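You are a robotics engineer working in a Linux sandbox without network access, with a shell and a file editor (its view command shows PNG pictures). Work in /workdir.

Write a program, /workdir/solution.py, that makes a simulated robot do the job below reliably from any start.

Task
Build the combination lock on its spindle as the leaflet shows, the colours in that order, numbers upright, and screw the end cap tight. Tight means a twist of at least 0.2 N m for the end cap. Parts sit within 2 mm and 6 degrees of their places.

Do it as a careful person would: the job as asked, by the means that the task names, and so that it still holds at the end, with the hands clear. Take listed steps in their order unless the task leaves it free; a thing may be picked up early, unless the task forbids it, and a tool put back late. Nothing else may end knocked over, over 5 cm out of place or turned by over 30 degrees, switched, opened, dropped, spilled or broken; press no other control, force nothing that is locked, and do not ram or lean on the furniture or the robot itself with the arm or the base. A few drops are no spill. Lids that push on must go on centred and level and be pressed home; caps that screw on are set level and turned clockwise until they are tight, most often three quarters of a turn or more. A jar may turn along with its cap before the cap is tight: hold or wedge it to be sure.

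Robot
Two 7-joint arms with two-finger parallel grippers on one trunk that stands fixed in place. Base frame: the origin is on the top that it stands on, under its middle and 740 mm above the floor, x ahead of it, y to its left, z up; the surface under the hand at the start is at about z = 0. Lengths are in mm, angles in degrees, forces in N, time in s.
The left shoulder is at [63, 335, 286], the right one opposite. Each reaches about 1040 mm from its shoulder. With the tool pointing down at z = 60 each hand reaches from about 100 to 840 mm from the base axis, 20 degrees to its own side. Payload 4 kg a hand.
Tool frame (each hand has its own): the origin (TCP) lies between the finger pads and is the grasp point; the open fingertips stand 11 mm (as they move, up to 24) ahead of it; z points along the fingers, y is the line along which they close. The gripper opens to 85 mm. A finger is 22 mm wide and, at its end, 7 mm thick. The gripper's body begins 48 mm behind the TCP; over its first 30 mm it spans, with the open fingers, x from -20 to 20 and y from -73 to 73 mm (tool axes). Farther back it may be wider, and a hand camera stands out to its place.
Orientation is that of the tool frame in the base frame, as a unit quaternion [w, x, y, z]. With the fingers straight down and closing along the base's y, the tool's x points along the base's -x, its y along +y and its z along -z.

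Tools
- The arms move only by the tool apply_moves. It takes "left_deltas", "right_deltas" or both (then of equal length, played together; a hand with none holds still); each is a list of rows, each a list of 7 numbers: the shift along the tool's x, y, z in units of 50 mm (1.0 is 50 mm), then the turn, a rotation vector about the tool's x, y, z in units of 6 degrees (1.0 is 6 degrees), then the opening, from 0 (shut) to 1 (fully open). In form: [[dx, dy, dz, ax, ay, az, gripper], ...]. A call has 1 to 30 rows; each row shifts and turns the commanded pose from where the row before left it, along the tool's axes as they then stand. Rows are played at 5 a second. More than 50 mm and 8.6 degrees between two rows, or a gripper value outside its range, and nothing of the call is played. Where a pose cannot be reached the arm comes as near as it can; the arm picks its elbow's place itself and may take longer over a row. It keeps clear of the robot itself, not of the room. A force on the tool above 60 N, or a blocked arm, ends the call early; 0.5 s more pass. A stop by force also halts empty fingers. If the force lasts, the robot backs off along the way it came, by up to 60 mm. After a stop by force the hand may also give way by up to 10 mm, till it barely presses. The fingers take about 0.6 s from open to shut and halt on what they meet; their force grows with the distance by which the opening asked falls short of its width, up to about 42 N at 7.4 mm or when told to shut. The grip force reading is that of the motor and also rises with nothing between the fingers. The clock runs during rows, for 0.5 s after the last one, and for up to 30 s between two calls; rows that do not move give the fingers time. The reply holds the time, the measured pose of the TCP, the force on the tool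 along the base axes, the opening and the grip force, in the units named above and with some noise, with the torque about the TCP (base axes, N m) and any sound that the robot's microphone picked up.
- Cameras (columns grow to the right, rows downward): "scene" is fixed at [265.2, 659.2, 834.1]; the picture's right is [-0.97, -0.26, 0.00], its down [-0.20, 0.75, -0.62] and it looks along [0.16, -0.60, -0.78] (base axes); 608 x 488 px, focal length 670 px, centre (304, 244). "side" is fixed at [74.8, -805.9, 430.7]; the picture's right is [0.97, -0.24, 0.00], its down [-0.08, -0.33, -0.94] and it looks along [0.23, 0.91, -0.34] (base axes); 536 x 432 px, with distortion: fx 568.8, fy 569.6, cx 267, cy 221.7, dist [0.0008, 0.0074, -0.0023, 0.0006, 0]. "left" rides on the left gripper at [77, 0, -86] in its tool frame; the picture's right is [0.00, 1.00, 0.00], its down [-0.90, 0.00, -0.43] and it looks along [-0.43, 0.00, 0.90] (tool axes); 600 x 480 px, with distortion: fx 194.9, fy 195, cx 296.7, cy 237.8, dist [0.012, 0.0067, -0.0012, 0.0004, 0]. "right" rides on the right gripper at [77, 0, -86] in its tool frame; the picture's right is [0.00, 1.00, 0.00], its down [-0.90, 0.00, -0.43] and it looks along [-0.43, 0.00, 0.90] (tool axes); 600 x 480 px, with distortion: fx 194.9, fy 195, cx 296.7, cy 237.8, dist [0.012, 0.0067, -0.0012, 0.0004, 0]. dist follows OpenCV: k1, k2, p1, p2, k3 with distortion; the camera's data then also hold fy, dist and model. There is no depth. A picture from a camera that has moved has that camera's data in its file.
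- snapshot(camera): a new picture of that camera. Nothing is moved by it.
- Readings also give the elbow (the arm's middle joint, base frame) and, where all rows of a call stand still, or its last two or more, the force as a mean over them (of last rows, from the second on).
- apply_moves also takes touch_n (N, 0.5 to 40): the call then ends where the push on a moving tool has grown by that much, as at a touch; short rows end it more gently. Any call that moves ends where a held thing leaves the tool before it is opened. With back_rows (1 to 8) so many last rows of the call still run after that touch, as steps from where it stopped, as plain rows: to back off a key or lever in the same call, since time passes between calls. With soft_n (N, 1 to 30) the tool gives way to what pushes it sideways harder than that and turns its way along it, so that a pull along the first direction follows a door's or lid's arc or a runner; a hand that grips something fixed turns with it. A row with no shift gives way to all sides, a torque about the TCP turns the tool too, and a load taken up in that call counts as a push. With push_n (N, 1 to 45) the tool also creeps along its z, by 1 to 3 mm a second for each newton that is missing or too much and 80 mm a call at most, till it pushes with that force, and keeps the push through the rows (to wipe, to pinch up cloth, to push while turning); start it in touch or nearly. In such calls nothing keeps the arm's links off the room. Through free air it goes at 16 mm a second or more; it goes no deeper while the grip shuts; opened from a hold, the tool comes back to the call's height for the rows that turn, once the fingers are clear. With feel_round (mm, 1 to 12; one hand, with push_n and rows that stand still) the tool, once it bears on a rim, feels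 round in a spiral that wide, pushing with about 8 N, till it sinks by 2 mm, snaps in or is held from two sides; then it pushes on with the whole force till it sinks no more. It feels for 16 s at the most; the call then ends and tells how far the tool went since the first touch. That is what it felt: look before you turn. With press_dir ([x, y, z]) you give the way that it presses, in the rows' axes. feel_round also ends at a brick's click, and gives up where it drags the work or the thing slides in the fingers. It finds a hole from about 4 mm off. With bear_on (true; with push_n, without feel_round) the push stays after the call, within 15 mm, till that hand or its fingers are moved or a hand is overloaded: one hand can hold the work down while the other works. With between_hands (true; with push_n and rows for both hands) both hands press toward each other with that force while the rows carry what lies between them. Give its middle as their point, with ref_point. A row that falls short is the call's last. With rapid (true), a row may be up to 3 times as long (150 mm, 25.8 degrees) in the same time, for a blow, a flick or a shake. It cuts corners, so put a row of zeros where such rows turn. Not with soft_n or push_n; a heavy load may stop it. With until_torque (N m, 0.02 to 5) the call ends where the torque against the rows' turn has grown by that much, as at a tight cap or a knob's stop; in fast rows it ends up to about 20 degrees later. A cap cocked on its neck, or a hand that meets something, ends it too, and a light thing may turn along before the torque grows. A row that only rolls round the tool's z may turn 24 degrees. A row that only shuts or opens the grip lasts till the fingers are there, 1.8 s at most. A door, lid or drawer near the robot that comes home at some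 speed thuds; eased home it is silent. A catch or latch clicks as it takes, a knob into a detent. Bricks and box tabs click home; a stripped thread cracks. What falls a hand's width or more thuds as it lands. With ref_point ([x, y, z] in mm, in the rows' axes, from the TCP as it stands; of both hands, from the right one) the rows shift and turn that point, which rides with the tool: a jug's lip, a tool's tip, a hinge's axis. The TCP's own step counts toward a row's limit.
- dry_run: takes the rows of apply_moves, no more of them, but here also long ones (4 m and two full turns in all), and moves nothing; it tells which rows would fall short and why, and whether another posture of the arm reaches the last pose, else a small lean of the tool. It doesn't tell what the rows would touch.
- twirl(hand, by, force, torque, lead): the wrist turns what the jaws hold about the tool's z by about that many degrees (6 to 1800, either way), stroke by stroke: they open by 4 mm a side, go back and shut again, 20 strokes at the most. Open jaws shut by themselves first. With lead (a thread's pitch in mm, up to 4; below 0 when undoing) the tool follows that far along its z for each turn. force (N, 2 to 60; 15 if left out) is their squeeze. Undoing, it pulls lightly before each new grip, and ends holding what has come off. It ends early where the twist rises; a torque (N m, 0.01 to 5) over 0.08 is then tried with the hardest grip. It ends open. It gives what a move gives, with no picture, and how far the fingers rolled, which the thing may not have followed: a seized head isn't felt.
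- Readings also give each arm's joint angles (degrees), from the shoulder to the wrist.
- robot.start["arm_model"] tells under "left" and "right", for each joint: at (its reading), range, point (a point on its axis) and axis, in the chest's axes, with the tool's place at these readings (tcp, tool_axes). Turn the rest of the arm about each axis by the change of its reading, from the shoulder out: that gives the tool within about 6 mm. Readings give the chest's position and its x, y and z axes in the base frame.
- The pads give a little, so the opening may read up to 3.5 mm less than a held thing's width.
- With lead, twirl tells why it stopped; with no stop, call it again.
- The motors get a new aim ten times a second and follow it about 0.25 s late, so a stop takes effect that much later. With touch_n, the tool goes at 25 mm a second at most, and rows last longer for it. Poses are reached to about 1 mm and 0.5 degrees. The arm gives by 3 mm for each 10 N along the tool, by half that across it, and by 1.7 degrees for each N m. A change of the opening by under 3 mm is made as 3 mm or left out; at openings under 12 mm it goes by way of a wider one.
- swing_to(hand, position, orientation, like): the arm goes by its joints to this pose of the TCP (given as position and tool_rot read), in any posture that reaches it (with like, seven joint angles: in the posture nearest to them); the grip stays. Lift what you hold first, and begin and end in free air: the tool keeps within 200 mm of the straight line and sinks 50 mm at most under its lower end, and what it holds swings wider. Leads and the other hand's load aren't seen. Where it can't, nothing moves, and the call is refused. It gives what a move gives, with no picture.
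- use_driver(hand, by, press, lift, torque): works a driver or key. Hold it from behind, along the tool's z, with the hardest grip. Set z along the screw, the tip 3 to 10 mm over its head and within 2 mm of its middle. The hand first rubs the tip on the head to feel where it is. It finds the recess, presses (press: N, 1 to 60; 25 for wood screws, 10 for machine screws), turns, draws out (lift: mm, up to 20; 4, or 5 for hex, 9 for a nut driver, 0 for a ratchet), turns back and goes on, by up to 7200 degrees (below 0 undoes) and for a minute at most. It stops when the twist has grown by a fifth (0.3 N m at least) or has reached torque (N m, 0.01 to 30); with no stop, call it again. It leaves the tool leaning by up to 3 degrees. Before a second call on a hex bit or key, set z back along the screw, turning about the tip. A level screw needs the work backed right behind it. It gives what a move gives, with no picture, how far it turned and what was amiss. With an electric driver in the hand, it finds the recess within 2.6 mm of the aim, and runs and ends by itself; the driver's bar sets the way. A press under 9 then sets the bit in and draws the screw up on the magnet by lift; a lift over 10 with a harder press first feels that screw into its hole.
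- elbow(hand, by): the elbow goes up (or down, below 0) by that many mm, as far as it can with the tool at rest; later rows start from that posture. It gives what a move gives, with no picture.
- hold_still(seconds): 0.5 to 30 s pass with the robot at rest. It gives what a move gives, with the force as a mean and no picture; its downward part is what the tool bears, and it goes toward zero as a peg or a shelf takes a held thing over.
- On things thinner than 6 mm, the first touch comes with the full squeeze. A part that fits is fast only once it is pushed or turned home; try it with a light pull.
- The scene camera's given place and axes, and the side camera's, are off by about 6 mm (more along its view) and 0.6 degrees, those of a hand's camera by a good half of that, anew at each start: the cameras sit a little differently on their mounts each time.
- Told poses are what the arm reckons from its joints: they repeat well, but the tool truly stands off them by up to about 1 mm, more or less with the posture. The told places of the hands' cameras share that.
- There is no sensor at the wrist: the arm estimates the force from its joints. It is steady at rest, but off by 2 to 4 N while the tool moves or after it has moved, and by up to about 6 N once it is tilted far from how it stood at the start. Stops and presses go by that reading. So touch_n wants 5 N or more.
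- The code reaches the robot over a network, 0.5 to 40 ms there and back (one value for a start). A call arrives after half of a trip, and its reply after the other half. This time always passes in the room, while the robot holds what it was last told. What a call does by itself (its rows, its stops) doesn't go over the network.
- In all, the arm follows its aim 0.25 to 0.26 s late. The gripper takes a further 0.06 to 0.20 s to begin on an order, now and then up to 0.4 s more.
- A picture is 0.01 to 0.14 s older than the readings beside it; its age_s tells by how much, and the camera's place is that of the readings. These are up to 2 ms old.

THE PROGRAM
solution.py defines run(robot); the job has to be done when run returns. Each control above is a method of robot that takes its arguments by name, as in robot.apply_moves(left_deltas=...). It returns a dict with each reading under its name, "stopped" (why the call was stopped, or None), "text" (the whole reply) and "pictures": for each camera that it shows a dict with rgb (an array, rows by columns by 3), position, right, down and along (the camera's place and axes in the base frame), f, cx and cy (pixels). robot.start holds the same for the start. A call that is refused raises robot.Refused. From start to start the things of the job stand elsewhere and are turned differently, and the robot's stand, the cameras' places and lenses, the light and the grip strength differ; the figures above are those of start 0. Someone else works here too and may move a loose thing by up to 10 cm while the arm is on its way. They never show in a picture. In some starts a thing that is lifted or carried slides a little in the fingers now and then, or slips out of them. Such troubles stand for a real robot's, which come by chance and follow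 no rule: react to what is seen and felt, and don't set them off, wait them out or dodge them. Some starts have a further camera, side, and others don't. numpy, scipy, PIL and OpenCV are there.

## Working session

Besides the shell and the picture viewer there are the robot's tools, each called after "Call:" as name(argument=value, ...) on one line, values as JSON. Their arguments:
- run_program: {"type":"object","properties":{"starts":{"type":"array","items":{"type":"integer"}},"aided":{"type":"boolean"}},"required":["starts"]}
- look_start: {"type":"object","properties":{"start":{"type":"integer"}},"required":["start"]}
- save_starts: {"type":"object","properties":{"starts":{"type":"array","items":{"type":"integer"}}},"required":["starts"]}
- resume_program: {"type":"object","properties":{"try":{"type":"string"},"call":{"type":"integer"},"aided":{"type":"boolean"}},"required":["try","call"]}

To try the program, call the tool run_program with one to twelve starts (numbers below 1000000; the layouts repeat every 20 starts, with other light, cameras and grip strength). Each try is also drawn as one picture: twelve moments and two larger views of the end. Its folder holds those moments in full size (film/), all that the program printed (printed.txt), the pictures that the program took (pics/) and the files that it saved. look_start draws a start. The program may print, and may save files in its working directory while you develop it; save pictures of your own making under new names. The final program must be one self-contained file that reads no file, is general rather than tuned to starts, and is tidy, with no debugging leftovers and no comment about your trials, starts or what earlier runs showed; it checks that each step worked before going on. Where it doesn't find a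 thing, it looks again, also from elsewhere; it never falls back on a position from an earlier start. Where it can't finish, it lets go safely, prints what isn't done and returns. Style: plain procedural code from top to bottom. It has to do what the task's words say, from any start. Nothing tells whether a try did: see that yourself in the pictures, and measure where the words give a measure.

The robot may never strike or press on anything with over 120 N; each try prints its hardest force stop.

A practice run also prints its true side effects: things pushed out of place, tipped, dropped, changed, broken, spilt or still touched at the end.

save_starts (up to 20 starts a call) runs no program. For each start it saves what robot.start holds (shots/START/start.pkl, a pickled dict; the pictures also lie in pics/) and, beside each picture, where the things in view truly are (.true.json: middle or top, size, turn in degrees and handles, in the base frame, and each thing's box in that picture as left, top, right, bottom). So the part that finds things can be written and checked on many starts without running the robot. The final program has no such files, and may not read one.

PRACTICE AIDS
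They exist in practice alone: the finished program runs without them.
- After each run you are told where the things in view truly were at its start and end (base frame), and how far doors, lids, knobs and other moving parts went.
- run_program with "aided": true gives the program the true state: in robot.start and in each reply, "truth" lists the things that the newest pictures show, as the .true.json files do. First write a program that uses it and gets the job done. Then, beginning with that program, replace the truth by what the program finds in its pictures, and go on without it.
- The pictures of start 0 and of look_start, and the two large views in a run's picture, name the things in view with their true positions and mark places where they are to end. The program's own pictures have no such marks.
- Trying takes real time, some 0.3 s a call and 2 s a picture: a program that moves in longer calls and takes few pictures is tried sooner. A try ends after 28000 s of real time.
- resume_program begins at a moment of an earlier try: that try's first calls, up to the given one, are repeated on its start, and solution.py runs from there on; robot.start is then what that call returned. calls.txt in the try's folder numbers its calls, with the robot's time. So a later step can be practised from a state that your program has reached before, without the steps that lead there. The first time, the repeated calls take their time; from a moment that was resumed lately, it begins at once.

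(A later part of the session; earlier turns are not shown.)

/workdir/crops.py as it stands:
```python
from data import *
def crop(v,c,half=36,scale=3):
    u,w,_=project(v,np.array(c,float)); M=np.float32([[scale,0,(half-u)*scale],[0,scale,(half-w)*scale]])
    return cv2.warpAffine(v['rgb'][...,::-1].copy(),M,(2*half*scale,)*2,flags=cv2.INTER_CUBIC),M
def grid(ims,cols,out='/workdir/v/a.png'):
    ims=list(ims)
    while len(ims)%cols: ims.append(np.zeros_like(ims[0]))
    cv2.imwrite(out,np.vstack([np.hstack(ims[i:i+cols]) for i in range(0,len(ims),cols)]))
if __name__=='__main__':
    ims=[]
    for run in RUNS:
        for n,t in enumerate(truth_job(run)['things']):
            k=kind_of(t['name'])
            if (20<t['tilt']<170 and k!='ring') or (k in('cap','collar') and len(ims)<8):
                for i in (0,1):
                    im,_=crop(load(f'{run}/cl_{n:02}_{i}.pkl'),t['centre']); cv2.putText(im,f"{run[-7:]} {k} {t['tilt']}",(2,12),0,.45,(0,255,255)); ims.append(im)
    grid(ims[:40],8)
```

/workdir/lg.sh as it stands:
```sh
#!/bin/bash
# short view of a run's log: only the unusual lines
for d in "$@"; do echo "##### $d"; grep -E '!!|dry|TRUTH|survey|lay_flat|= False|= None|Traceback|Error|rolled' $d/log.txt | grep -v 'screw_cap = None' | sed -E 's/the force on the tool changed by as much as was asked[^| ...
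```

```bash
cd /workdir; cat src/p5_look.py src/p6_work.py
```

```text
# ---------------------------------------------------------------- looking about

def shoot(job, hand):
    picture = job["robot"].snapshot(camera=hand)["pictures"][hand]
    return picture, measured(job, hand), job["reading"][hand + "_opening"]


def develop(job, hand, shot):
    view = make_view(*shot, job["mount"][hand])
    grey = grey_shade(job, view)
    view["grey"] = job["grey"][hand] = job["grey"].get(hand, np.zeros(3)) if grey is None else grey
    return view


def look(job, hand):
    return develop(job, hand, shoot(job, hand))


def sweep(job, turn):
    """Pictures of the work place from above, by each hand in turn; every sweep takes them from other places."""
    shots = {}
    sway = (0.0, -1.0, 0.6)[turn % 3]
    for hand in sorted(HANDS, key=lambda hand: abs(measured(job, hand)[0][1])):
        park(job, other(hand))
        set_opening(job, hand, FULL_OPENING)
        axes, shots[hand] = tool_axes(-90 * SIDE[hand], 25), []
        for x, y in ((350 + 25 * sway, 40 + 60 * sway), (260 - 25 * sway, -90 + 50 * sway), (320 + 40 * sway, -230)):
            go(job, hand, np.array([x, y * SIDE[hand], 300.0]) - axes @ CAMERA_IN_TOOL, axes)
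            shots[hand].append(shoot(job, hand))
    return shots


def survey(job):
    """Find the board, the spindle and the parts that are still to be fitted."""
    shots = sweep(job, job["sweeps"])
    job["sweeps"] += 1
    for hand in HANDS:
        if job["mount score"].get(hand, 0.0) < 0.8:
            mount, score = measure_mount([make_view(*shot, np.zeros(6)) for shot in shots[hand]])
            if score > job["mount score"].get(hand, 0.0):
                job["mount"][hand], job["mount score"][hand] = mount, score
    if "board" not in job:
        board = find_board([make_view(*shot, job["mount"][hand]) for hand in HANDS for shot in shots[hand]])
        if board is None:
            return
        job["board"] = board
    views = [develop(job, hand, shot) for hand in HANDS for shot in shots[hand]]
    if "tip" not in job:
        tip = find_spindle(job, views)
        if tip is None:
            return
        job["tip"] = tip
    job["parts"] = find_parts(job, views, job["to fit"])


def go_to_best(job, hand, options):
    """Go to the best of the scored poses that the arm can get to."""
    return any(go(job, hand, position, axes) for _, position, axes in sorted(options, key=lambda o: -o[0])[:4])


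def comfort(job, hand, position, axes):
    """How well a pose suits the arm; it falls steeply once the leeway is used up."""
    room = leeway(job, hand, position, axes)
    return min(room, 12.0) + 3 * min(room, 0.0)


def roll_between(job, hand, pose, other_pose):
    return abs(posture(job["arm"][hand], *pose)[5] - posture(job["arm"][hand], *other_pose)[5])


def read_leaflet(job):
    """The order of the rings' colours in the leaflet's picture of the finished lock."""
    board, normal = job["board"], rotation([0, LEAFLET_LEAN, 0]) @ [-1.0, 0.0, 0.0]
    for across, distance in ((-90, 240), (-60, 280), (0, 300), (-140, 220), (90, 260)):
        foot = board["middle"] + board["axes"] @ [board["half"][0] + LEAFLET_GAP, across]
        target = np.append(foot, 0.0) + 75 * (rotation([0, LEAFLET_LEAN, 0]) @ UP)
        eye = target + distance * unit(normal + 0.7 * UP)
        options = {hand: [] for hand in HANDS}
        for hand, heading, lean in itertools.product(HANDS, range(-90, 91, 15), (20, 33, 45)):
            axes = tool_axes(heading, lean)
            position = eye - axes @ CAMERA_IN_TOOL
            aslant = angle_between(target - eye, axes[:, 2])
            cramped = min(0.0, clearance(job, position, axes, hand_points(FULL_OPENING)) - 10)
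            options[hand].append((comfort(job, hand, position, axes) - aslant / 5 + cramped, position, axes))
        hand = max(HANDS, key=lambda hand: max(option[0] for option in options[hand]))
        park(job, other(hand))
        go_to_best(job, hand, options[hand])
        clearness, colours = read_colours(job, look(job, hand))
        if clearness > 0.55:
            return colours
    raise Unfinished("the colours on the leaflet could not be read")


def look_closely(job, hand, centre, avoid, towards, aside=30.0):
    """A near view of a place, along another line than those to avoid and with the wrist rolled much as in `towards`."""
    points, options = hand_points(job["reading"][hand + "_opening"]), []
    for heading, lean, side in itertools.product(range(-180, 180, 20), (5, 20, 33, 50), (-aside, aside)):
        axes = tool_axes(heading, lean)
        position = centre - axes @ [12, side, 58]
        lift = max(0.0, 12 - clearance(job, position, axes, points))
        position = position + UP * lift
        sight = position + axes @ CAMERA_IN_TOOL - centre
        line = centre + np.linspace(0, min(1.0, (TIP_Z - centre[2]) / sight[2]), 12)[:, None] * sight
        hidden = 1 < np.min(apart(line, job["tip"])) < 26
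        novelty = min(angle_between(sight, way) for way in avoid)
        options.append((comfort(job, hand, position, axes) - lift / 3 + min(novelty, 28) / 2 - 15 * hidden
                        - roll_between(job, hand, (position, axes), towards) / 15, position, axes))
    go_to_best(job, hand, options)
    return look(job, hand)


# ---------------------------------------------------------------- taking hold of parts

def pad_cover(part, position, axes):
    """Length of the part's wall, along its axis, that the shut pads bear on."""
    outer, _, height = SHAPES[part["kind"]]
    wall = (part["centre"] + np.linspace(-0.48, 0.48, 25)[:, None] * height * part["axis"] - position) @ axes
    return height * np.mean((np.abs(wall[:, 0]) < 10.5) & (np.abs(wall[:, 2] - fingertip(2 * outer) + 16) < 15.7))


def open_width(part):
    return 2 * SHAPES[part["kind"]][0] + 13


def grasp_pose(job, part, points, heading, lean, ahead):
    """The pose that takes a part by its wall, as low as suits it and as the surroundings allow."""
    outer, _, height = SHAPES[part["kind"]]
    axes = tool_axes(heading, lean)
    side = 1.0 if lean >= 0 else -1.0
    depth = 6.5 if part["kind"] == "spacer" or tilt_of(part["axis"]) > 9 else height / 2 - 4.0
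    corner = part["centre"] - UP * depth + level_way(heading) * (ahead - side * np.interp(abs(lean), [0, 33], [11, 1.5]))
    position = corner - axes @ [-11 * side, 0, fingertip(2 * outer)]
    least = 0.6 if part["kind"] == "spacer" else 1.5
    return position + UP * max(0.0, least - clearance(job, position, axes, points, part)), axes


def work_lean(job, part):
    """The lean in which a part is taken to the spindle; the cap is turned about the tool's axis."""
    on_stand = part["centre"][2] > BOARD_TOP + SPACER_STAND / 2
    return 0.0 if part["kind"] == "cap" or (part["kind"] == "spacer" and not on_stand) else WORK_LEAN


def spindle_axes(job, hand, lean):
    """Tool axes with this lean, in the order in which they suit the arm all the way down the spindle."""
    others = {key: value for key, value in job.items() if key != "tip"}
    options = []
    for heading in range(-180, 180, 10):
        axes = tool_axes(heading, lean)
        low, high = (np.append(job["tip"][:2], z) - axes @ [-8.5, 0, 22] for z in (SEAT_Z if lean else 70, TIP_Z + 30))
        beside = high - (30 if lean else 68) * level_way(heading)
        score = min(comfort(job, hand, position, axes) for position in (low, high, beside))
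        score += min(0.0, *(clearance(others, position, axes, hand_points(50)) - 8 for position in (low, beside)))
        options.append((score - roll_between(job, hand, (high, axes), measured(job, hand)) / 60, axes))
    return [axes for _, axes in sorted(options, key=lambda option: -option[0])]


def lean_to_part(part, axes):
    """The lean that the tool would have if the part in it were brought level."""
    axis = (part["axis"] * np.sign(part["axis"][2] + 1e-9)) @ axes
    return np.degrees(np.arctan2(axis[0], -axis[2]))


def plan_grasp(job, part, hands):
    """The best way to take a part: straight to the spindle if it lies flat, else to lay it down flat first."""
    (outer, _, height), tilt = SHAPES[part["kind"]], tilt_of(part["axis"])
    if tilt > 9:
        downhill = np.degrees(np.arctan2(part["axis"][1], part["axis"][0]))
        ways = itertools.product([downhill + turn + skew for turn in (0, 180) for skew in (-10, 0, 10)],
                                 range(-40, 60, 8), (-4.0, 0.0, 4.0))
    else:
        ways = itertools.product(range(-180, 180, 15), (0.0, 16.0, WORK_LEAN, 48.0), (0.0,))
    points = np.vstack([hand_points(open_width(part)), hand_points(2 * outer)])
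    failed = [plan for plan in job["failed"] if apart(plan["place"], part["centre"]) < 15]
    plans = []
    for heading, lean, ahead in ways:
        pose = grasp_pose(job, part, points, heading, lean, ahead)
        share = min(pad_cover(part, *pose) / min(height - 0.5, 7.0), 1.0)
        direct = tilt <= 9 and lean == work_lean(job, part)
        score = 30 * share - 40 * (share < 0.5) + 14 * direct - 10 * abs(part["axis"] @ pose[1][:, 1])
        score -= 8 * max(0.0, 8 - room_to_spindle(job, *pose, open_width(part)))
        level_lean = lean_to_part(part, pose[1])
        if tilt > 70:
            level_lean = (level_lean + 90) % 180 - 90
        score -= max(0.0, abs(level_lean - 8) - 55) / 2
        for hand in hands:
            ease = min(comfort(job, hand, pose[0] + UP * rise, pose[1]) for rise in (0, 60))
            reach = apart(pose[0], job["arm"][hand]["shoulder"])
            tried = sum(4 + 12 * (np.linalg.norm(turn_between(plan["pose"][1], pose[1])) < 25)
                        for plan in failed if plan["hand"] == hand)
            plans.append({"score": score + ease - max(0.0, reach - 400) / 12 - tried, "hand": hand, "pose": pose,
                          "place": part["centre"], "direct": direct, "level lean": level_lean})
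    now = {hand: measured(job, hand) for hand in hands}
    return max(plans, key=lambda plan: plan["score"] - roll_between(job, plan["hand"], plan["pose"], now[plan["hand"]]) / 90)


def examine(job, hand, part, towards):
    """Fit a part anew to two near views of it. Returns whether it is there."""
    first = look_closely(job, hand, part["centre"], [UP], towards)
    second = look_closely(job, hand, part["centre"], [UP, first["position"] - part["centre"]], towards)
    fits = identify(job, [first, second], part["centre"], [part["kind"]], True)
    if fits and fits[0]["name"] == part["name"] and fits[0]["score"] > 0.25:
        part.update(fits[0])
        return True
    return False


def refit(view, part, spread, offsets):
    """Match a part whose pose is nearly known to one view. Returns its centre, its axis and the score."""
    centres = part["centre"] + np.array(offsets)
    centres, frames, scores = align(tube_outline(*OUTLINES[part["kind"]]), centres,
                                    [upright_frame(part["axis"])] * len(centres), [view], (3, 2, 1.5, 1.5), spread,
                                    stress_for(part["kind"]))
    best = np.argmax(scores)
    return centres[best], frames[best][:, 2], scores[best]


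def around(radius, count=6):
    return [radius * level_way(360.0 * i / count) for i in range(count)]


def forget(job, part):
    job["parts"] = [known for known in job["parts"] if known is not part]


def is_empty(job, hand):
    return job["reading"][hand + "_opening"] < 10


def holds(job, hand, part):
    return -3.8 < job["reading"][hand + "_opening"] - 2 * SHAPES[part["kind"]][0] < 2.0


def take(job, part, plan):
    """Check from just above that the part is still there, then grip and lift it.

    Returns its centre in the tool's axes, or None if the hand is empty."""
    hand, (position, axes) = plan["hand"], plan["pose"]
    if not go(job, hand, position + UP * 28, axes):
        return None
    view = look(job, hand)
    if part["kind"] == "hub":
        centre, score = map(fit_hub(job, [view], part["centre"]).get, ("centre", "score"))
    else:
        centre, _, score = refit(view, part, (3, 3, 0.3, 1, 1, 1), [np.zeros(3)] + around(2.5))
    if score < 0.2 or apart(centre, part["centre"]) > 5:
        return None
    held = (part["centre"] - position) @ axes
    position = position + (centre - part["centre"] - view["bias"]) * [1, 1, 0]
    settle(job, hand, position + UP * 20, axes, 0.5)
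    follow(job, hand, [(position + UP * 8, axes), (position, axes)], step=4.0, touch_n=9)
    if measured(job, hand)[0][2] < position[2] + 1.5:
        set_opening(job, hand, 0.0)
        if holds(job, hand, part):
            shift(job, hand, UP * 30, step=8.0)
    if holds(job, hand, part):
        forget(job, part)
        return held
    set_opening(job, hand, open_width(part))
    shift(job, hand, UP * 30, step=8.0)
    return None


def lay_flat(job, hand, part, held, level_lean):
    """Set the held part down level on a free spot of the board."""
    outer, _, height = SHAPES[part["kind"]]
    grid, odd = job["odd"]
    spots = grid[::6, ::6][cv2.dilate(odd, np.ones((2 * int(outer / 2) + 7,) * 2))[::6, ::6] < 0.4]
    spots = [spot for spot in spots if on_board(job, spot) > outer + 14 and apart(spot, job["tip"]) > 85
             and is_free(job["parts"], spot, 55)]
    here, lean = measured(job, hand), np.clip(level_lean, -32, 50)
    askew = np.radians(abs(level_lean - lean))
    options = []
    for spot, heading in itertools.product(spots, heading_of(here[1]) + np.arange(-90, 91, 30)):
        axes = tool_axes(heading, lean)
        position = np.append(spot[:2], BOARD_TOP + np.cos(askew) * height / 2 + np.sin(askew) * outer) - axes @ held
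        reach = apart(spot, job["arm"][hand]["shoulder"])
        options.append((comfort(job, hand, position, axes) - apart(spot, here[0]) / 60 - abs(reach - 360) / 30
                        - roll_between(job, hand, (position, axes), here) / 45, position, axes))
    options = sorted(options, key=lambda option: -option[0])[:60]
    lifts = [max(0.0, 1.0 - clearance(job, *option[1:], hand_points(2 * outer + 4))) for option in options]
    go_to_best(job, hand, [(score - 2 * lift, position + UP * (lift + 15), axes)
                           for (score, position, axes), lift in zip(options, lifts)])
    if holds(job, hand, part):
        lower(job, hand, held, outer)
        position, axes = measured(job, hand)
        job["parts"].append(dict(part, centre=np.append((position + axes @ held)[:2], BOARD_TOP + height / 2), axis=UP))
    set_opening(job, hand, open_width(part))
    shift(job, hand, UP * 35, step=10.0)


def lower(job, hand, held, outer):
    """Let the hand down until the held part or a finger meets what lies below."""
    position, axes = measured(job, hand)
    room = clearance(job, position, axes, hand_points(2 * outer))
    shift(job, hand, -UP * max(0.0, room - 14))
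    shift(job, hand, -UP * min(room - 0.5, 13.5), step=1.5, touch_n=5)


def fetch(job, name):
    """Get a part of this name into a hand, level and ready for the spindle. Returns the hand, the part and its place in it."""
    for _ in range(16):
        known = [part for part in job["parts"] if part["name"] == name]
        if not known:
            survey(job)
            if not any(part["name"] == name for part in job["parts"]):
                job["refuted"].clear()
            continue
        part, plan = max(((part, plan_grasp(job, part, HANDS)) for part in known),
                         key=lambda pair: pair[1]["score"] + 60 * min(pair[0]["score"], 0.55))
        hand = plan["hand"]
        park(job, other(hand))
        set_opening(job, hand, open_width(part))
        if not examine(job, hand, part, plan["pose"]):
            job["refuted"].append(part)
            forget(job, part)
            survey(job)
            continue
        plan = plan_grasp(job, part, [hand])
        held = take(job, part, plan) if room_to_spindle(job, *plan["pose"], open_width(part)) > 3 else None
        if held is None:
            job["failed"].append(plan)
        elif plan["direct"]:
            return hand, part, held
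        else:
            lay_flat(job, hand, part, held, plan["level lean"])
    raise Unfinished(f"the {name} could not be found or picked up")
```

```bash
cd /workdir; cat src/p7_build.py t_main.py build.py vw.py
```

```text
# ---------------------------------------------------------------- building the lock

def fit_tip(job, view):
    """The middle of the spindle's end face in a view from above, and how well it was matched."""
    starts = job["tip"] + np.array([np.zeros(3)] + around(2.0) + around(4.0, 12) + around(6.0, 16))
    centres, _, scores = align(tube_outline(TIP_RADIUS, 0, -0.01, 0), starts, [np.eye(3)] * len(starts), [view],
                               (2, 1.5, 1.5), (4, 4, 0.05, 0.05, 0.05, 0.05))
    return centres[np.argmax(scores)], scores.max()


def take_aim(job, hand, part, held):
    """Hold the part beside the spindle, with the camera over the tip, and measure both in one picture.

    Returns the pose in which the part's underside is centred on the tip, or None if that cannot be found."""
    outer, _, height = SHAPES[part["kind"]]
    lean = work_lean(job, part)
    for axes in spindle_axes(job, hand, lean)[:3]:
        beside = job["tip"] + UP * (height / 2 + 12) - level_way(heading_of(axes)) * (outer + 9 if lean else 68)
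        arrived = go(job, hand, beside - axes @ held, axes)
        if not holds(job, hand, part):
            break
        if arrived:
            view = look(job, hand)
            position, axes = measured(job, hand)
            guess = dict(part, centre=view["tool"][0] + axes @ held, axis=UP)
            centre, _, score = refit(view, guess, (2, 2, 0.5, 1, 1, 1), [np.zeros(3)] + around(2.0) + around(4.5, 10))
            tip, tip_score = fit_tip(job, view)
            if min(score, tip_score) > 0.25:
                job["tip"] = np.append(tip[:2], TIP_Z)
                return position + tip - centre + UP * height / 2, axes
    return None


def sink(job, hand, aim, axes, level):
    """Lower the held part until its underside is at this level or it meets something. Returns the level reached."""
    for _ in range(2):
        if follow(job, hand, [(aim + UP * (level - TIP_Z), axes)], step=2.5, touch_n=6) or is_empty(job, hand):
            break
    return TIP_Z + measured(job, hand)[0][2] - aim[2]


def thread(job, hand, aim, axes, start, goal, slack, nudges):
    """Slide the held part down the spindle from one level to another, trying a little to each side where it catches.

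    Returns the level reached."""
    level = start
    for nudge in [np.zeros(3)] + nudges:
        here = measured(job, hand)[0]
        if here[2] < aim[2] + start - TIP_Z - 1:
            start = level + 3
            shift(job, hand, UP * 3)
        settle(job, hand, aim + nudge + UP * (start - TIP_Z), axes)
        level = sink(job, hand, aim + nudge, axes, goal)
        if level < goal + slack or is_empty(job, hand):
            break
    return level


def withdraw(job, hand, part):
    set_opening(job, hand, open_width(part))
    shift(job, hand, UP * max(0.0, TIP_Z + 48 - measured(job, hand)[0][2]), step=15.0)


def level_on_spindle(job, hand, part, seat):
    """The level at which a slanted view shows the part's underside on the spindle, or None if it is not there."""
    height = SHAPES[part["kind"]][2]
    guess = dict(part, centre=np.append(job["tip"][:2], seat + height / 2), axis=UP)
    view = look_closely(job, hand, guess["centre"], [UP], measured(job, hand), 115.0)
    centre, _, score = refit(view, guess, (0.7, 0.7, 4, 2, 2, 2), [UP * rise for rise in np.arange(0, TIP_Z - seat, 3)])
    seen = score > 0.25 and name_by_colour([view], dict(guess, centre=centre)) == part["name"]
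    return centre[2] - height / 2 if seen else None


def fit(job, name, seat):
    """Fetch a part and slide it down the spindle onto its seat."""
    for _ in range(6):
        hand, part, held = fetch(job, name)
        aim = take_aim(job, hand, part, held)
        goal = max(seat + (4.5 if name == "spacer" else 0.3), 0.0 if work_lean(job, part) else 70.0)
        reached = np.inf if aim is None else thread(job, hand, *aim, TIP_Z + 8, goal, 3.0, around(0.8) + around(1.6))
        if reached > TIP_Z - 5 and holds(job, hand, part):
            shift(job, hand, UP * 15)
            lay_flat(job, hand, part, held, work_lean(job, part))
            continue
        withdraw(job, hand, part)
        level = level_on_spindle(job, hand, part, seat)
        if reached < goal + 3 or (level is not None and level < seat + 4):
            job["stack top"] = seat + SHAPES[part["kind"]][2]
            return
        survey(job)
    raise Unfinished(f"the {name} could not be put on the spindle")


def screw_cap(job):
    """Set the cap on the spindle's thread and turn it until it is tight."""
    for _ in range(5):
        hand, part, held = fetch(job, "cap")
        found = take_aim(job, hand, part, held)
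        if found is not None:
            aim, axes = found
            top = thread(job, hand, aim + 9 * axes[:, 1], axes, TIP_Z + 8, TIP_Z - 6, 0.0, [])
            shift(job, hand, UP * 6)
            level = thread(job, hand, aim, axes, top + 5, top - 10, 7.8, around(1.5) + around(3.0, 10))
            if level < top - 2.2 and holds(job, hand, part):
                for _ in range(4):
                    job["reading"] = job["robot"].twirl(hand=hand, by=1800, force=15, torque=TIGHT_TORQUE, lead=1.5)
                    if job["reading"]["stopped"]:
                        break
                tight = "torque asked" in (job["reading"]["stopped"] or "")
                withdraw(job, hand, part)
                level = level_on_spindle(job, hand, part, job["stack top"])
                if tight:
                    return
        if holds(job, hand, part):
            shift(job, hand, UP * 15)
            lay_flat(job, hand, part, held, 0.0)
        else:
            survey(job)
    raise Unfinished("the cap could not be screwed tight")


def stack_of(colours):
    """The parts in the order of the leaflet, each with the level of its seat."""
    steps, level = [], SEAT_Z
    for colour in colours:
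        steps += [("hub", level), (colour, level), ("spacer", level + 12.2)]
        level += 15.5
    return steps[:-1] + [("collar", steps[-1][1])]


def run(robot):
    job = begin(robot)
    job["to fit"] = [name for name, _ in stack_of(HUES)] + ["cap"]
    try:
        while "tip" not in job and job["sweeps"] < 3:
            survey(job)
        if "tip" not in job:
            raise Unfinished("the board with the lock was not found")
        steps = stack_of(read_leaflet(job))
        job["to fit"] = [name for name, _ in steps] + ["cap"]
        for name, seat in steps:
            fit(job, name, seat)
            job["to fit"].remove(name)
        screw_cap(job)
    except Unfinished as trouble:
        print(f"Not done: {trouble}. Still to fit: {', '.join(job['to fit'])}.")
    for hand in HANDS:
        park(job, hand)
import pickle,functools,time as _time,traceback
np.set_printoptions(precision=1,suppress=True,linewidth=220)
_S={'n':0,'depth':0,'truth':{},'calls':0}
def _f(x):
    if isinstance(x,dict):
        if 'robot' in x: return ''
        if 'rgb' in x: return 'view%s'%x.get('n')
        if 'centre' in x: return '<%s %s tilt %.0f s %.2f>'%(x.get('name'),x['centre'],tilt_of(x['axis']),x.get('score',0))
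        if 'pose' in x: return '<plan %s %s %s direct %s ll %.0f s %.0f>'%(x['hand'],x['pose'][0],_f(x['pose'][1]),x['direct'],x['level lean'],x['score'])
        return '{..}'
    if isinstance(x,np.ndarray):
        if x.shape==(3,3): return 'h%.0f/l%.0f'%(heading_of(x),np.degrees(np.arcsin(np.clip(x[2,0],-1,1))))
        return np.array2string(x,precision=2) if x.size<7 else '..'
    if isinstance(x,(list,tuple)): return '('+', '.join(_f(a) for a in x[:17])+')' if len(x)<18 and not (len(x)>3 and isinstance(x[0],np.ndarray)) else '..'
    if isinstance(x,(float,np.floating)): return '%.2f'%x
    return str(x)
def _log(s): print('%6.1f '%_S.get('t',0)+'  '*_S['depth']+s,file=open('log.txt','a'))
def _wrap(name,pre=False,only=None):
    f=globals()[name]
    def g(*a,**k):
        if pre: _log('> '+name+' '+' '.join(_f(x) for x in a)); _S['depth']+=1
        try: r=f(*a,**k)
        finally:
            if pre: _S['depth']-=1
        if only is None or only(r,a): _log(('< '+name if pre else name+' '+' '.join(_f(x) for x in a))+' = '+_f(r))
        return r
    globals()[name]=g
class _R:
    def __init__(s,r): s.r=r; s.start=r.start; s.Refused=r.Refused
    def __getattr__(s,n):
        def g(**k):
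            r=getattr(s.r,n)(**k); _S['calls']+=1; _S['t']=r.get('time_s',_S.get('t',0))
            if n=='snapshot':
                _S['last']=r.get('truth')
                for t in _S['last'] or []:
                    key=(t['name'],tuple(np.round(np.array(t['centre'])/6)))
                    if key not in _S['truth'] and _S['n']>6 and t['centre'][2]<35 and not any(a[0]==key[0] and np.abs(np.subtract(a[1],key[1])).max()<2 for a in _S['truth']): _log('TRUTH new %s %s tilt %s'%(t['name'],t['centre'],t['tilt']))
                    _S['truth'][key]=1
            h=next((h for h in HANDS if h+'_deltas' in k or k.get('hand')==h),None)
            if n!='dry_run' and (r.get('stopped') or r.get('heard') or n in('twirl','swing_to')):
                _log('!! call %d %s %s: %s | %s F %s open %s %s'%(_S['calls'],n,h,(r.get('stopped') or '')[:95],np.array(r.get(f'{h}_position',0)),r.get(f'{h}_ft_force'),r.get(f'{h}_opening'),r.get('heard','')))
                if n=='twirl': _log(str({a:b for a,b in r.items() if not a.startswith(('left','right','chest','text','pictures','truth'))})+str(r[h+'_ft_torque']))
            if n=='dry_run' and any('fall short' in key for key in r): _log('dry: '+r['text'][:260].replace('\n',' | '))
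            return r
        return g
_shoot,_develop=shoot,develop
def shoot(job,hand):
    s=_shoot(job,hand); _S['n']+=1; s[0]['n']=_S['n']; s[0]['truth']=_S.get('last'); return s
def develop(job,hand,shot):
    v=_develop(job,hand,shot); v['n']=shot[0]['n']
    pickle.dump({'shot':(dict(shot[0]),)+shot[1:],'hand':hand,'mount':job['mount'][hand],'grey':v['grey'],'board':job['board'],'tip':job.get('tip')},open('v%03d.pkl'%v['n'],'wb'))
    return v
_survey=survey
def survey(job):
    _log('survey (call %d)'%_S['calls']); _survey(job); _log('  mounts %s %s tip %s'%(_f(list(job['mount'].values())),_f(list(job['mount score'].values())),job.get('tip'))); _log('  '+' '.join(_f(p) for p in job['parts']))
_fit=fit
def fit(job,name,seat):
    _log('==== %s (call %d)'%(name,_S['calls'])); return _fit(job,name,seat)
for _n in 'take lay_flat take_aim thread screw_cap'.split(): _wrap(_n,True)
for _n in 'read_colours examine refit fit_tip sink level_on_spindle'.split(): _wrap(_n)
_wrap('travel',only=lambda r,a:not r)
_wrap('fit_hub',only=lambda r,a:len(a[1])==1)
_wrap('plan_grasp',only=lambda r,a:len(a[2])==1)
_wrap('identify',only=lambda r,a:len(a[1])==2)
_run=run
def run(robot):
    t=_time.process_time()
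    try: _run(_R(robot))
    except Exception: _log(traceback.format_exc()); raise
    print('sim',_S['t'],'cpu',round(_time.process_time()-t),'pics',_S['n'],'calls',_S['calls'])
import sys,glob
# build.py [extra files...] -> solution.py (all src/p*.py) ; lib.py always gets src/p*.py
src=''.join(open(f).read() for f in sorted(glob.glob('/workdir/src/p*.py')))
open('/workdir/lib.py','w').write(src)
if len(sys.argv)>1:
    extra=''.join('\n\n'+open(f).read() for f in sys.argv[1:] if f!='final')
    open('/workdir/solution.py','w').write(src.rstrip('\n')+'\n'+extra)
from crops import *
import sys,re,time
def lv(run,n):
    d=pickle.load(open(f'/workdir/runs/{run}/v{int(n):03}.pkl','rb')); v=make_view(*d['shot'],d['mount']); v['grey']=d['grey']; v['truth']=d['shot'][0].get('truth'); v['job']={'board':d['board'],'tip':d['tip'],'parts':[]}; v['hand']=d['hand']; v['n']=int(n)
    return v
def overlay(v,p,half=36,scale=3,outl=None):
    im,A=crop(v,p['centre'],half,scale)
    pts,_,sh=(outl or tube_outline(*OUTLINES[p["kind"]]))(p['centre'][None],upright_frame(p['axis'])[None],v['position'])
    u,w,_=project(v,pts[sh])
    for a,b in zip(u,w): cv2.circle(im,(int(round(a*scale+A[0,2])),int(round(b*scale+A[1,2]))),0,(0,255,0),-1)
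    return im
def lab(im,t): cv2.putText(im,t,(2,12),0,.42,(0,255,255)); return im
def vec(s): return np.array(s.split(),float)
def examines(run):
    L=open(f'/workdir/runs/{run}/log.txt').read().split('\n')
    for i,l in enumerate(L):
        m=re.search(r'identify  \(view(\d+), view(\d+)\) \[(.*?)\] \((\w+)\) True',l)
        if m: yield int(m[1]),int(m[2]),vec(m[3]),m[4],l
def nearest_truth(v,c,kind):
    ts=[t for t in v['truth'] or [] if tkind(t['name'])==kind and apart(t['centre'],c)<18]
    return min(ts,key=lambda t:apart(t['centre'],c)) if ts else None
```

```bash
cd /workdir; ./lg.sh runs/013_start28 | tail -80
```

```text
##### runs/013_start28
   0.0 survey (call 0)
  10.8 !! call 2 swing_to right:  | [ 429.6 -560.1  349.8] F [0.5, -1.4, -1.7] open 85.3 
 106.5 TRUTH new code hub [191.0, -96.0, 15.0] tilt 0
 111.0 examine  left <hub [209.  -46.8  15. ] tilt 0 s 0.61> ([213.71 -44.09  39.29], h-150/l33) = False
 111.0 survey (call 66)
 227.3 dry: left hand would fall short: row 1 (row 1: joint 6 at its end (1 is at the shoulder); short by 22.0 mm and 0.0 degrees; another posture of the arm reaches the 
 227.3 travel  left [430. 560. 350.] h0/l0 = False
 236.1 !! call 145 swing_to left:  | [430.  559.5 349.8] F [0.2, 0.3, -0.8] open 34.9 
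 279.6   !! call 181 right: touch | [ 233.  -128.4   73.8] F [2.6, -0.6, -0.3] open 37.1 
 366.9 > lay_flat  left <hub [ 281.  -105.8   15. ] tilt 0 s 0.76> [-8.51  0.   23.98] 48.00
 374.6   !! call 263 left: touch | [306.7 -48.3  37.4] F [0.4, 0.5, -0.9] open 22.0 
 377.0 < lay_flat = None
 399.3 TRUTH new code hub [298.0, -54.0, 15.0] tilt 0
 466.6 > lay_flat  left <yellow [ 149.5 -159.    11.1] tilt 19 s 0.71> [-5.17 -0.   19.77] 28.81
 477.4 < lay_flat = None
 480.8 TRUTH new yellow number ring [296.0, 5.0, 15.0] tilt 0
 516.7   !! call 373 left: touch | [ 236.7 -123.3  100. ] F [1.2, 1.3, 0.1] open 36.7 
 517.9   !! call 374 left: touch | [ 237.1 -123.2   99.8] F [1.3, 1.1, -2.4] open 36.7 
 522.0   !! call 379 left: touch | [ 237.7 -123.2   99.8] F [1.8, -0.5, -0.9] open 36.7 
 523.2   !! call 380 left: touch | [ 238.2 -123.    99.9] F [0.6, 0.9, -0.5] open 36.7 
 528.2   !! call 385 left: touch | [ 238.5 -122.6  100.2] F [0.1, 1.0, -2.0] open 36.7 
 529.3   !! call 386 left: touch | [ 238.2 -122.6  100.1] F [-1.5, 0.6, -0.5] open 36.7 
 533.6   !! call 391 left: touch | [ 237.7 -122.8   99.8] F [-0.7, -0.5, -0.2] open 36.7 
 534.8   !! call 392 left: touch | [ 237.7 -123.7   99.6] F [0.1, 0.5, -0.9] open 36.7 
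 538.9   !! call 397 left: touch | [ 237.4 -123.8   99.7] F [-0.4, 1.4, -1.1] open 36.7 
 540.0   !! call 398 left: touch | [ 237.2 -124.3   99.6] F [-1.3, 0.9, -0.9] open 36.7 
 544.4   !! call 403 left: touch | [ 237.6 -124.2  100. ] F [0.1, 0.6, -0.3] open 36.7 
 545.5   !! call 404 left: touch | [ 237.4 -124.5   99.9] F [-0.4, 1.4, 0.1] open 36.7 
 549.8   !! call 409 left: touch | [ 238.  -123.5   99.8] F [-0.6, 0.7, -0.9] open 36.7 
 550.9   !! call 410 left: touch | [ 238.4 -124.5   99.8] F [-0.4, 0.4, -1.6] open 36.7 
 555.1   !! call 415 left: touch | [ 239.3 -123.5  100. ] F [-0.3, 0.5, -0.5] open 36.7 
 556.2   !! call 416 left: touch | [ 239.2 -123.7  100. ] F [0.6, 0.9, -0.3] open 36.7 
 560.6   !! call 421 left: touch | [ 238.9 -121.8  100. ] F [-0.1, 1.6, -1.0] open 36.7 
 561.8   !! call 422 left: touch | [ 238.6 -121.5   99.9] F [-1.0, -0.9, -2.0] open 36.7 
 565.9   !! call 427 left: touch | [ 237.8 -121.5  100.3] F [-1.0, 1.2, 0.0] open 36.7 
 567.0   !! call 428 left: touch | [ 238.1 -121.6  100.2] F [-0.9, 0.8, -1.2] open 36.7 
 571.4   !! call 433 left: touch | [ 235.9 -123.6   99.8] F [-0.7, 1.4, -2.7] open 36.7 
 572.6   !! call 434 left: touch | [ 236.7 -124.    99.1] F [0.7, 0.1, -1.9] open 36.7 
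 582.6 level_on_spindle  left <yellow [296.    4.4  14.9] tilt 0 s 0.61> 58.50 = None
 664.1 < take = None
 698.1 < take = None
 715.2 < take = None
 752.8 < take = None
 770.9 < take = None
 805.8 < take = None
 825.3 < take = None
 861.9 < take = None
 890.7 < take = None
 924.9 < take = None
 957.4 < take = None
 994.2 < take = None
1030.5 < take = None
1073.1 < take = None
1108.9 < take = None
1150.8 < take = None
```

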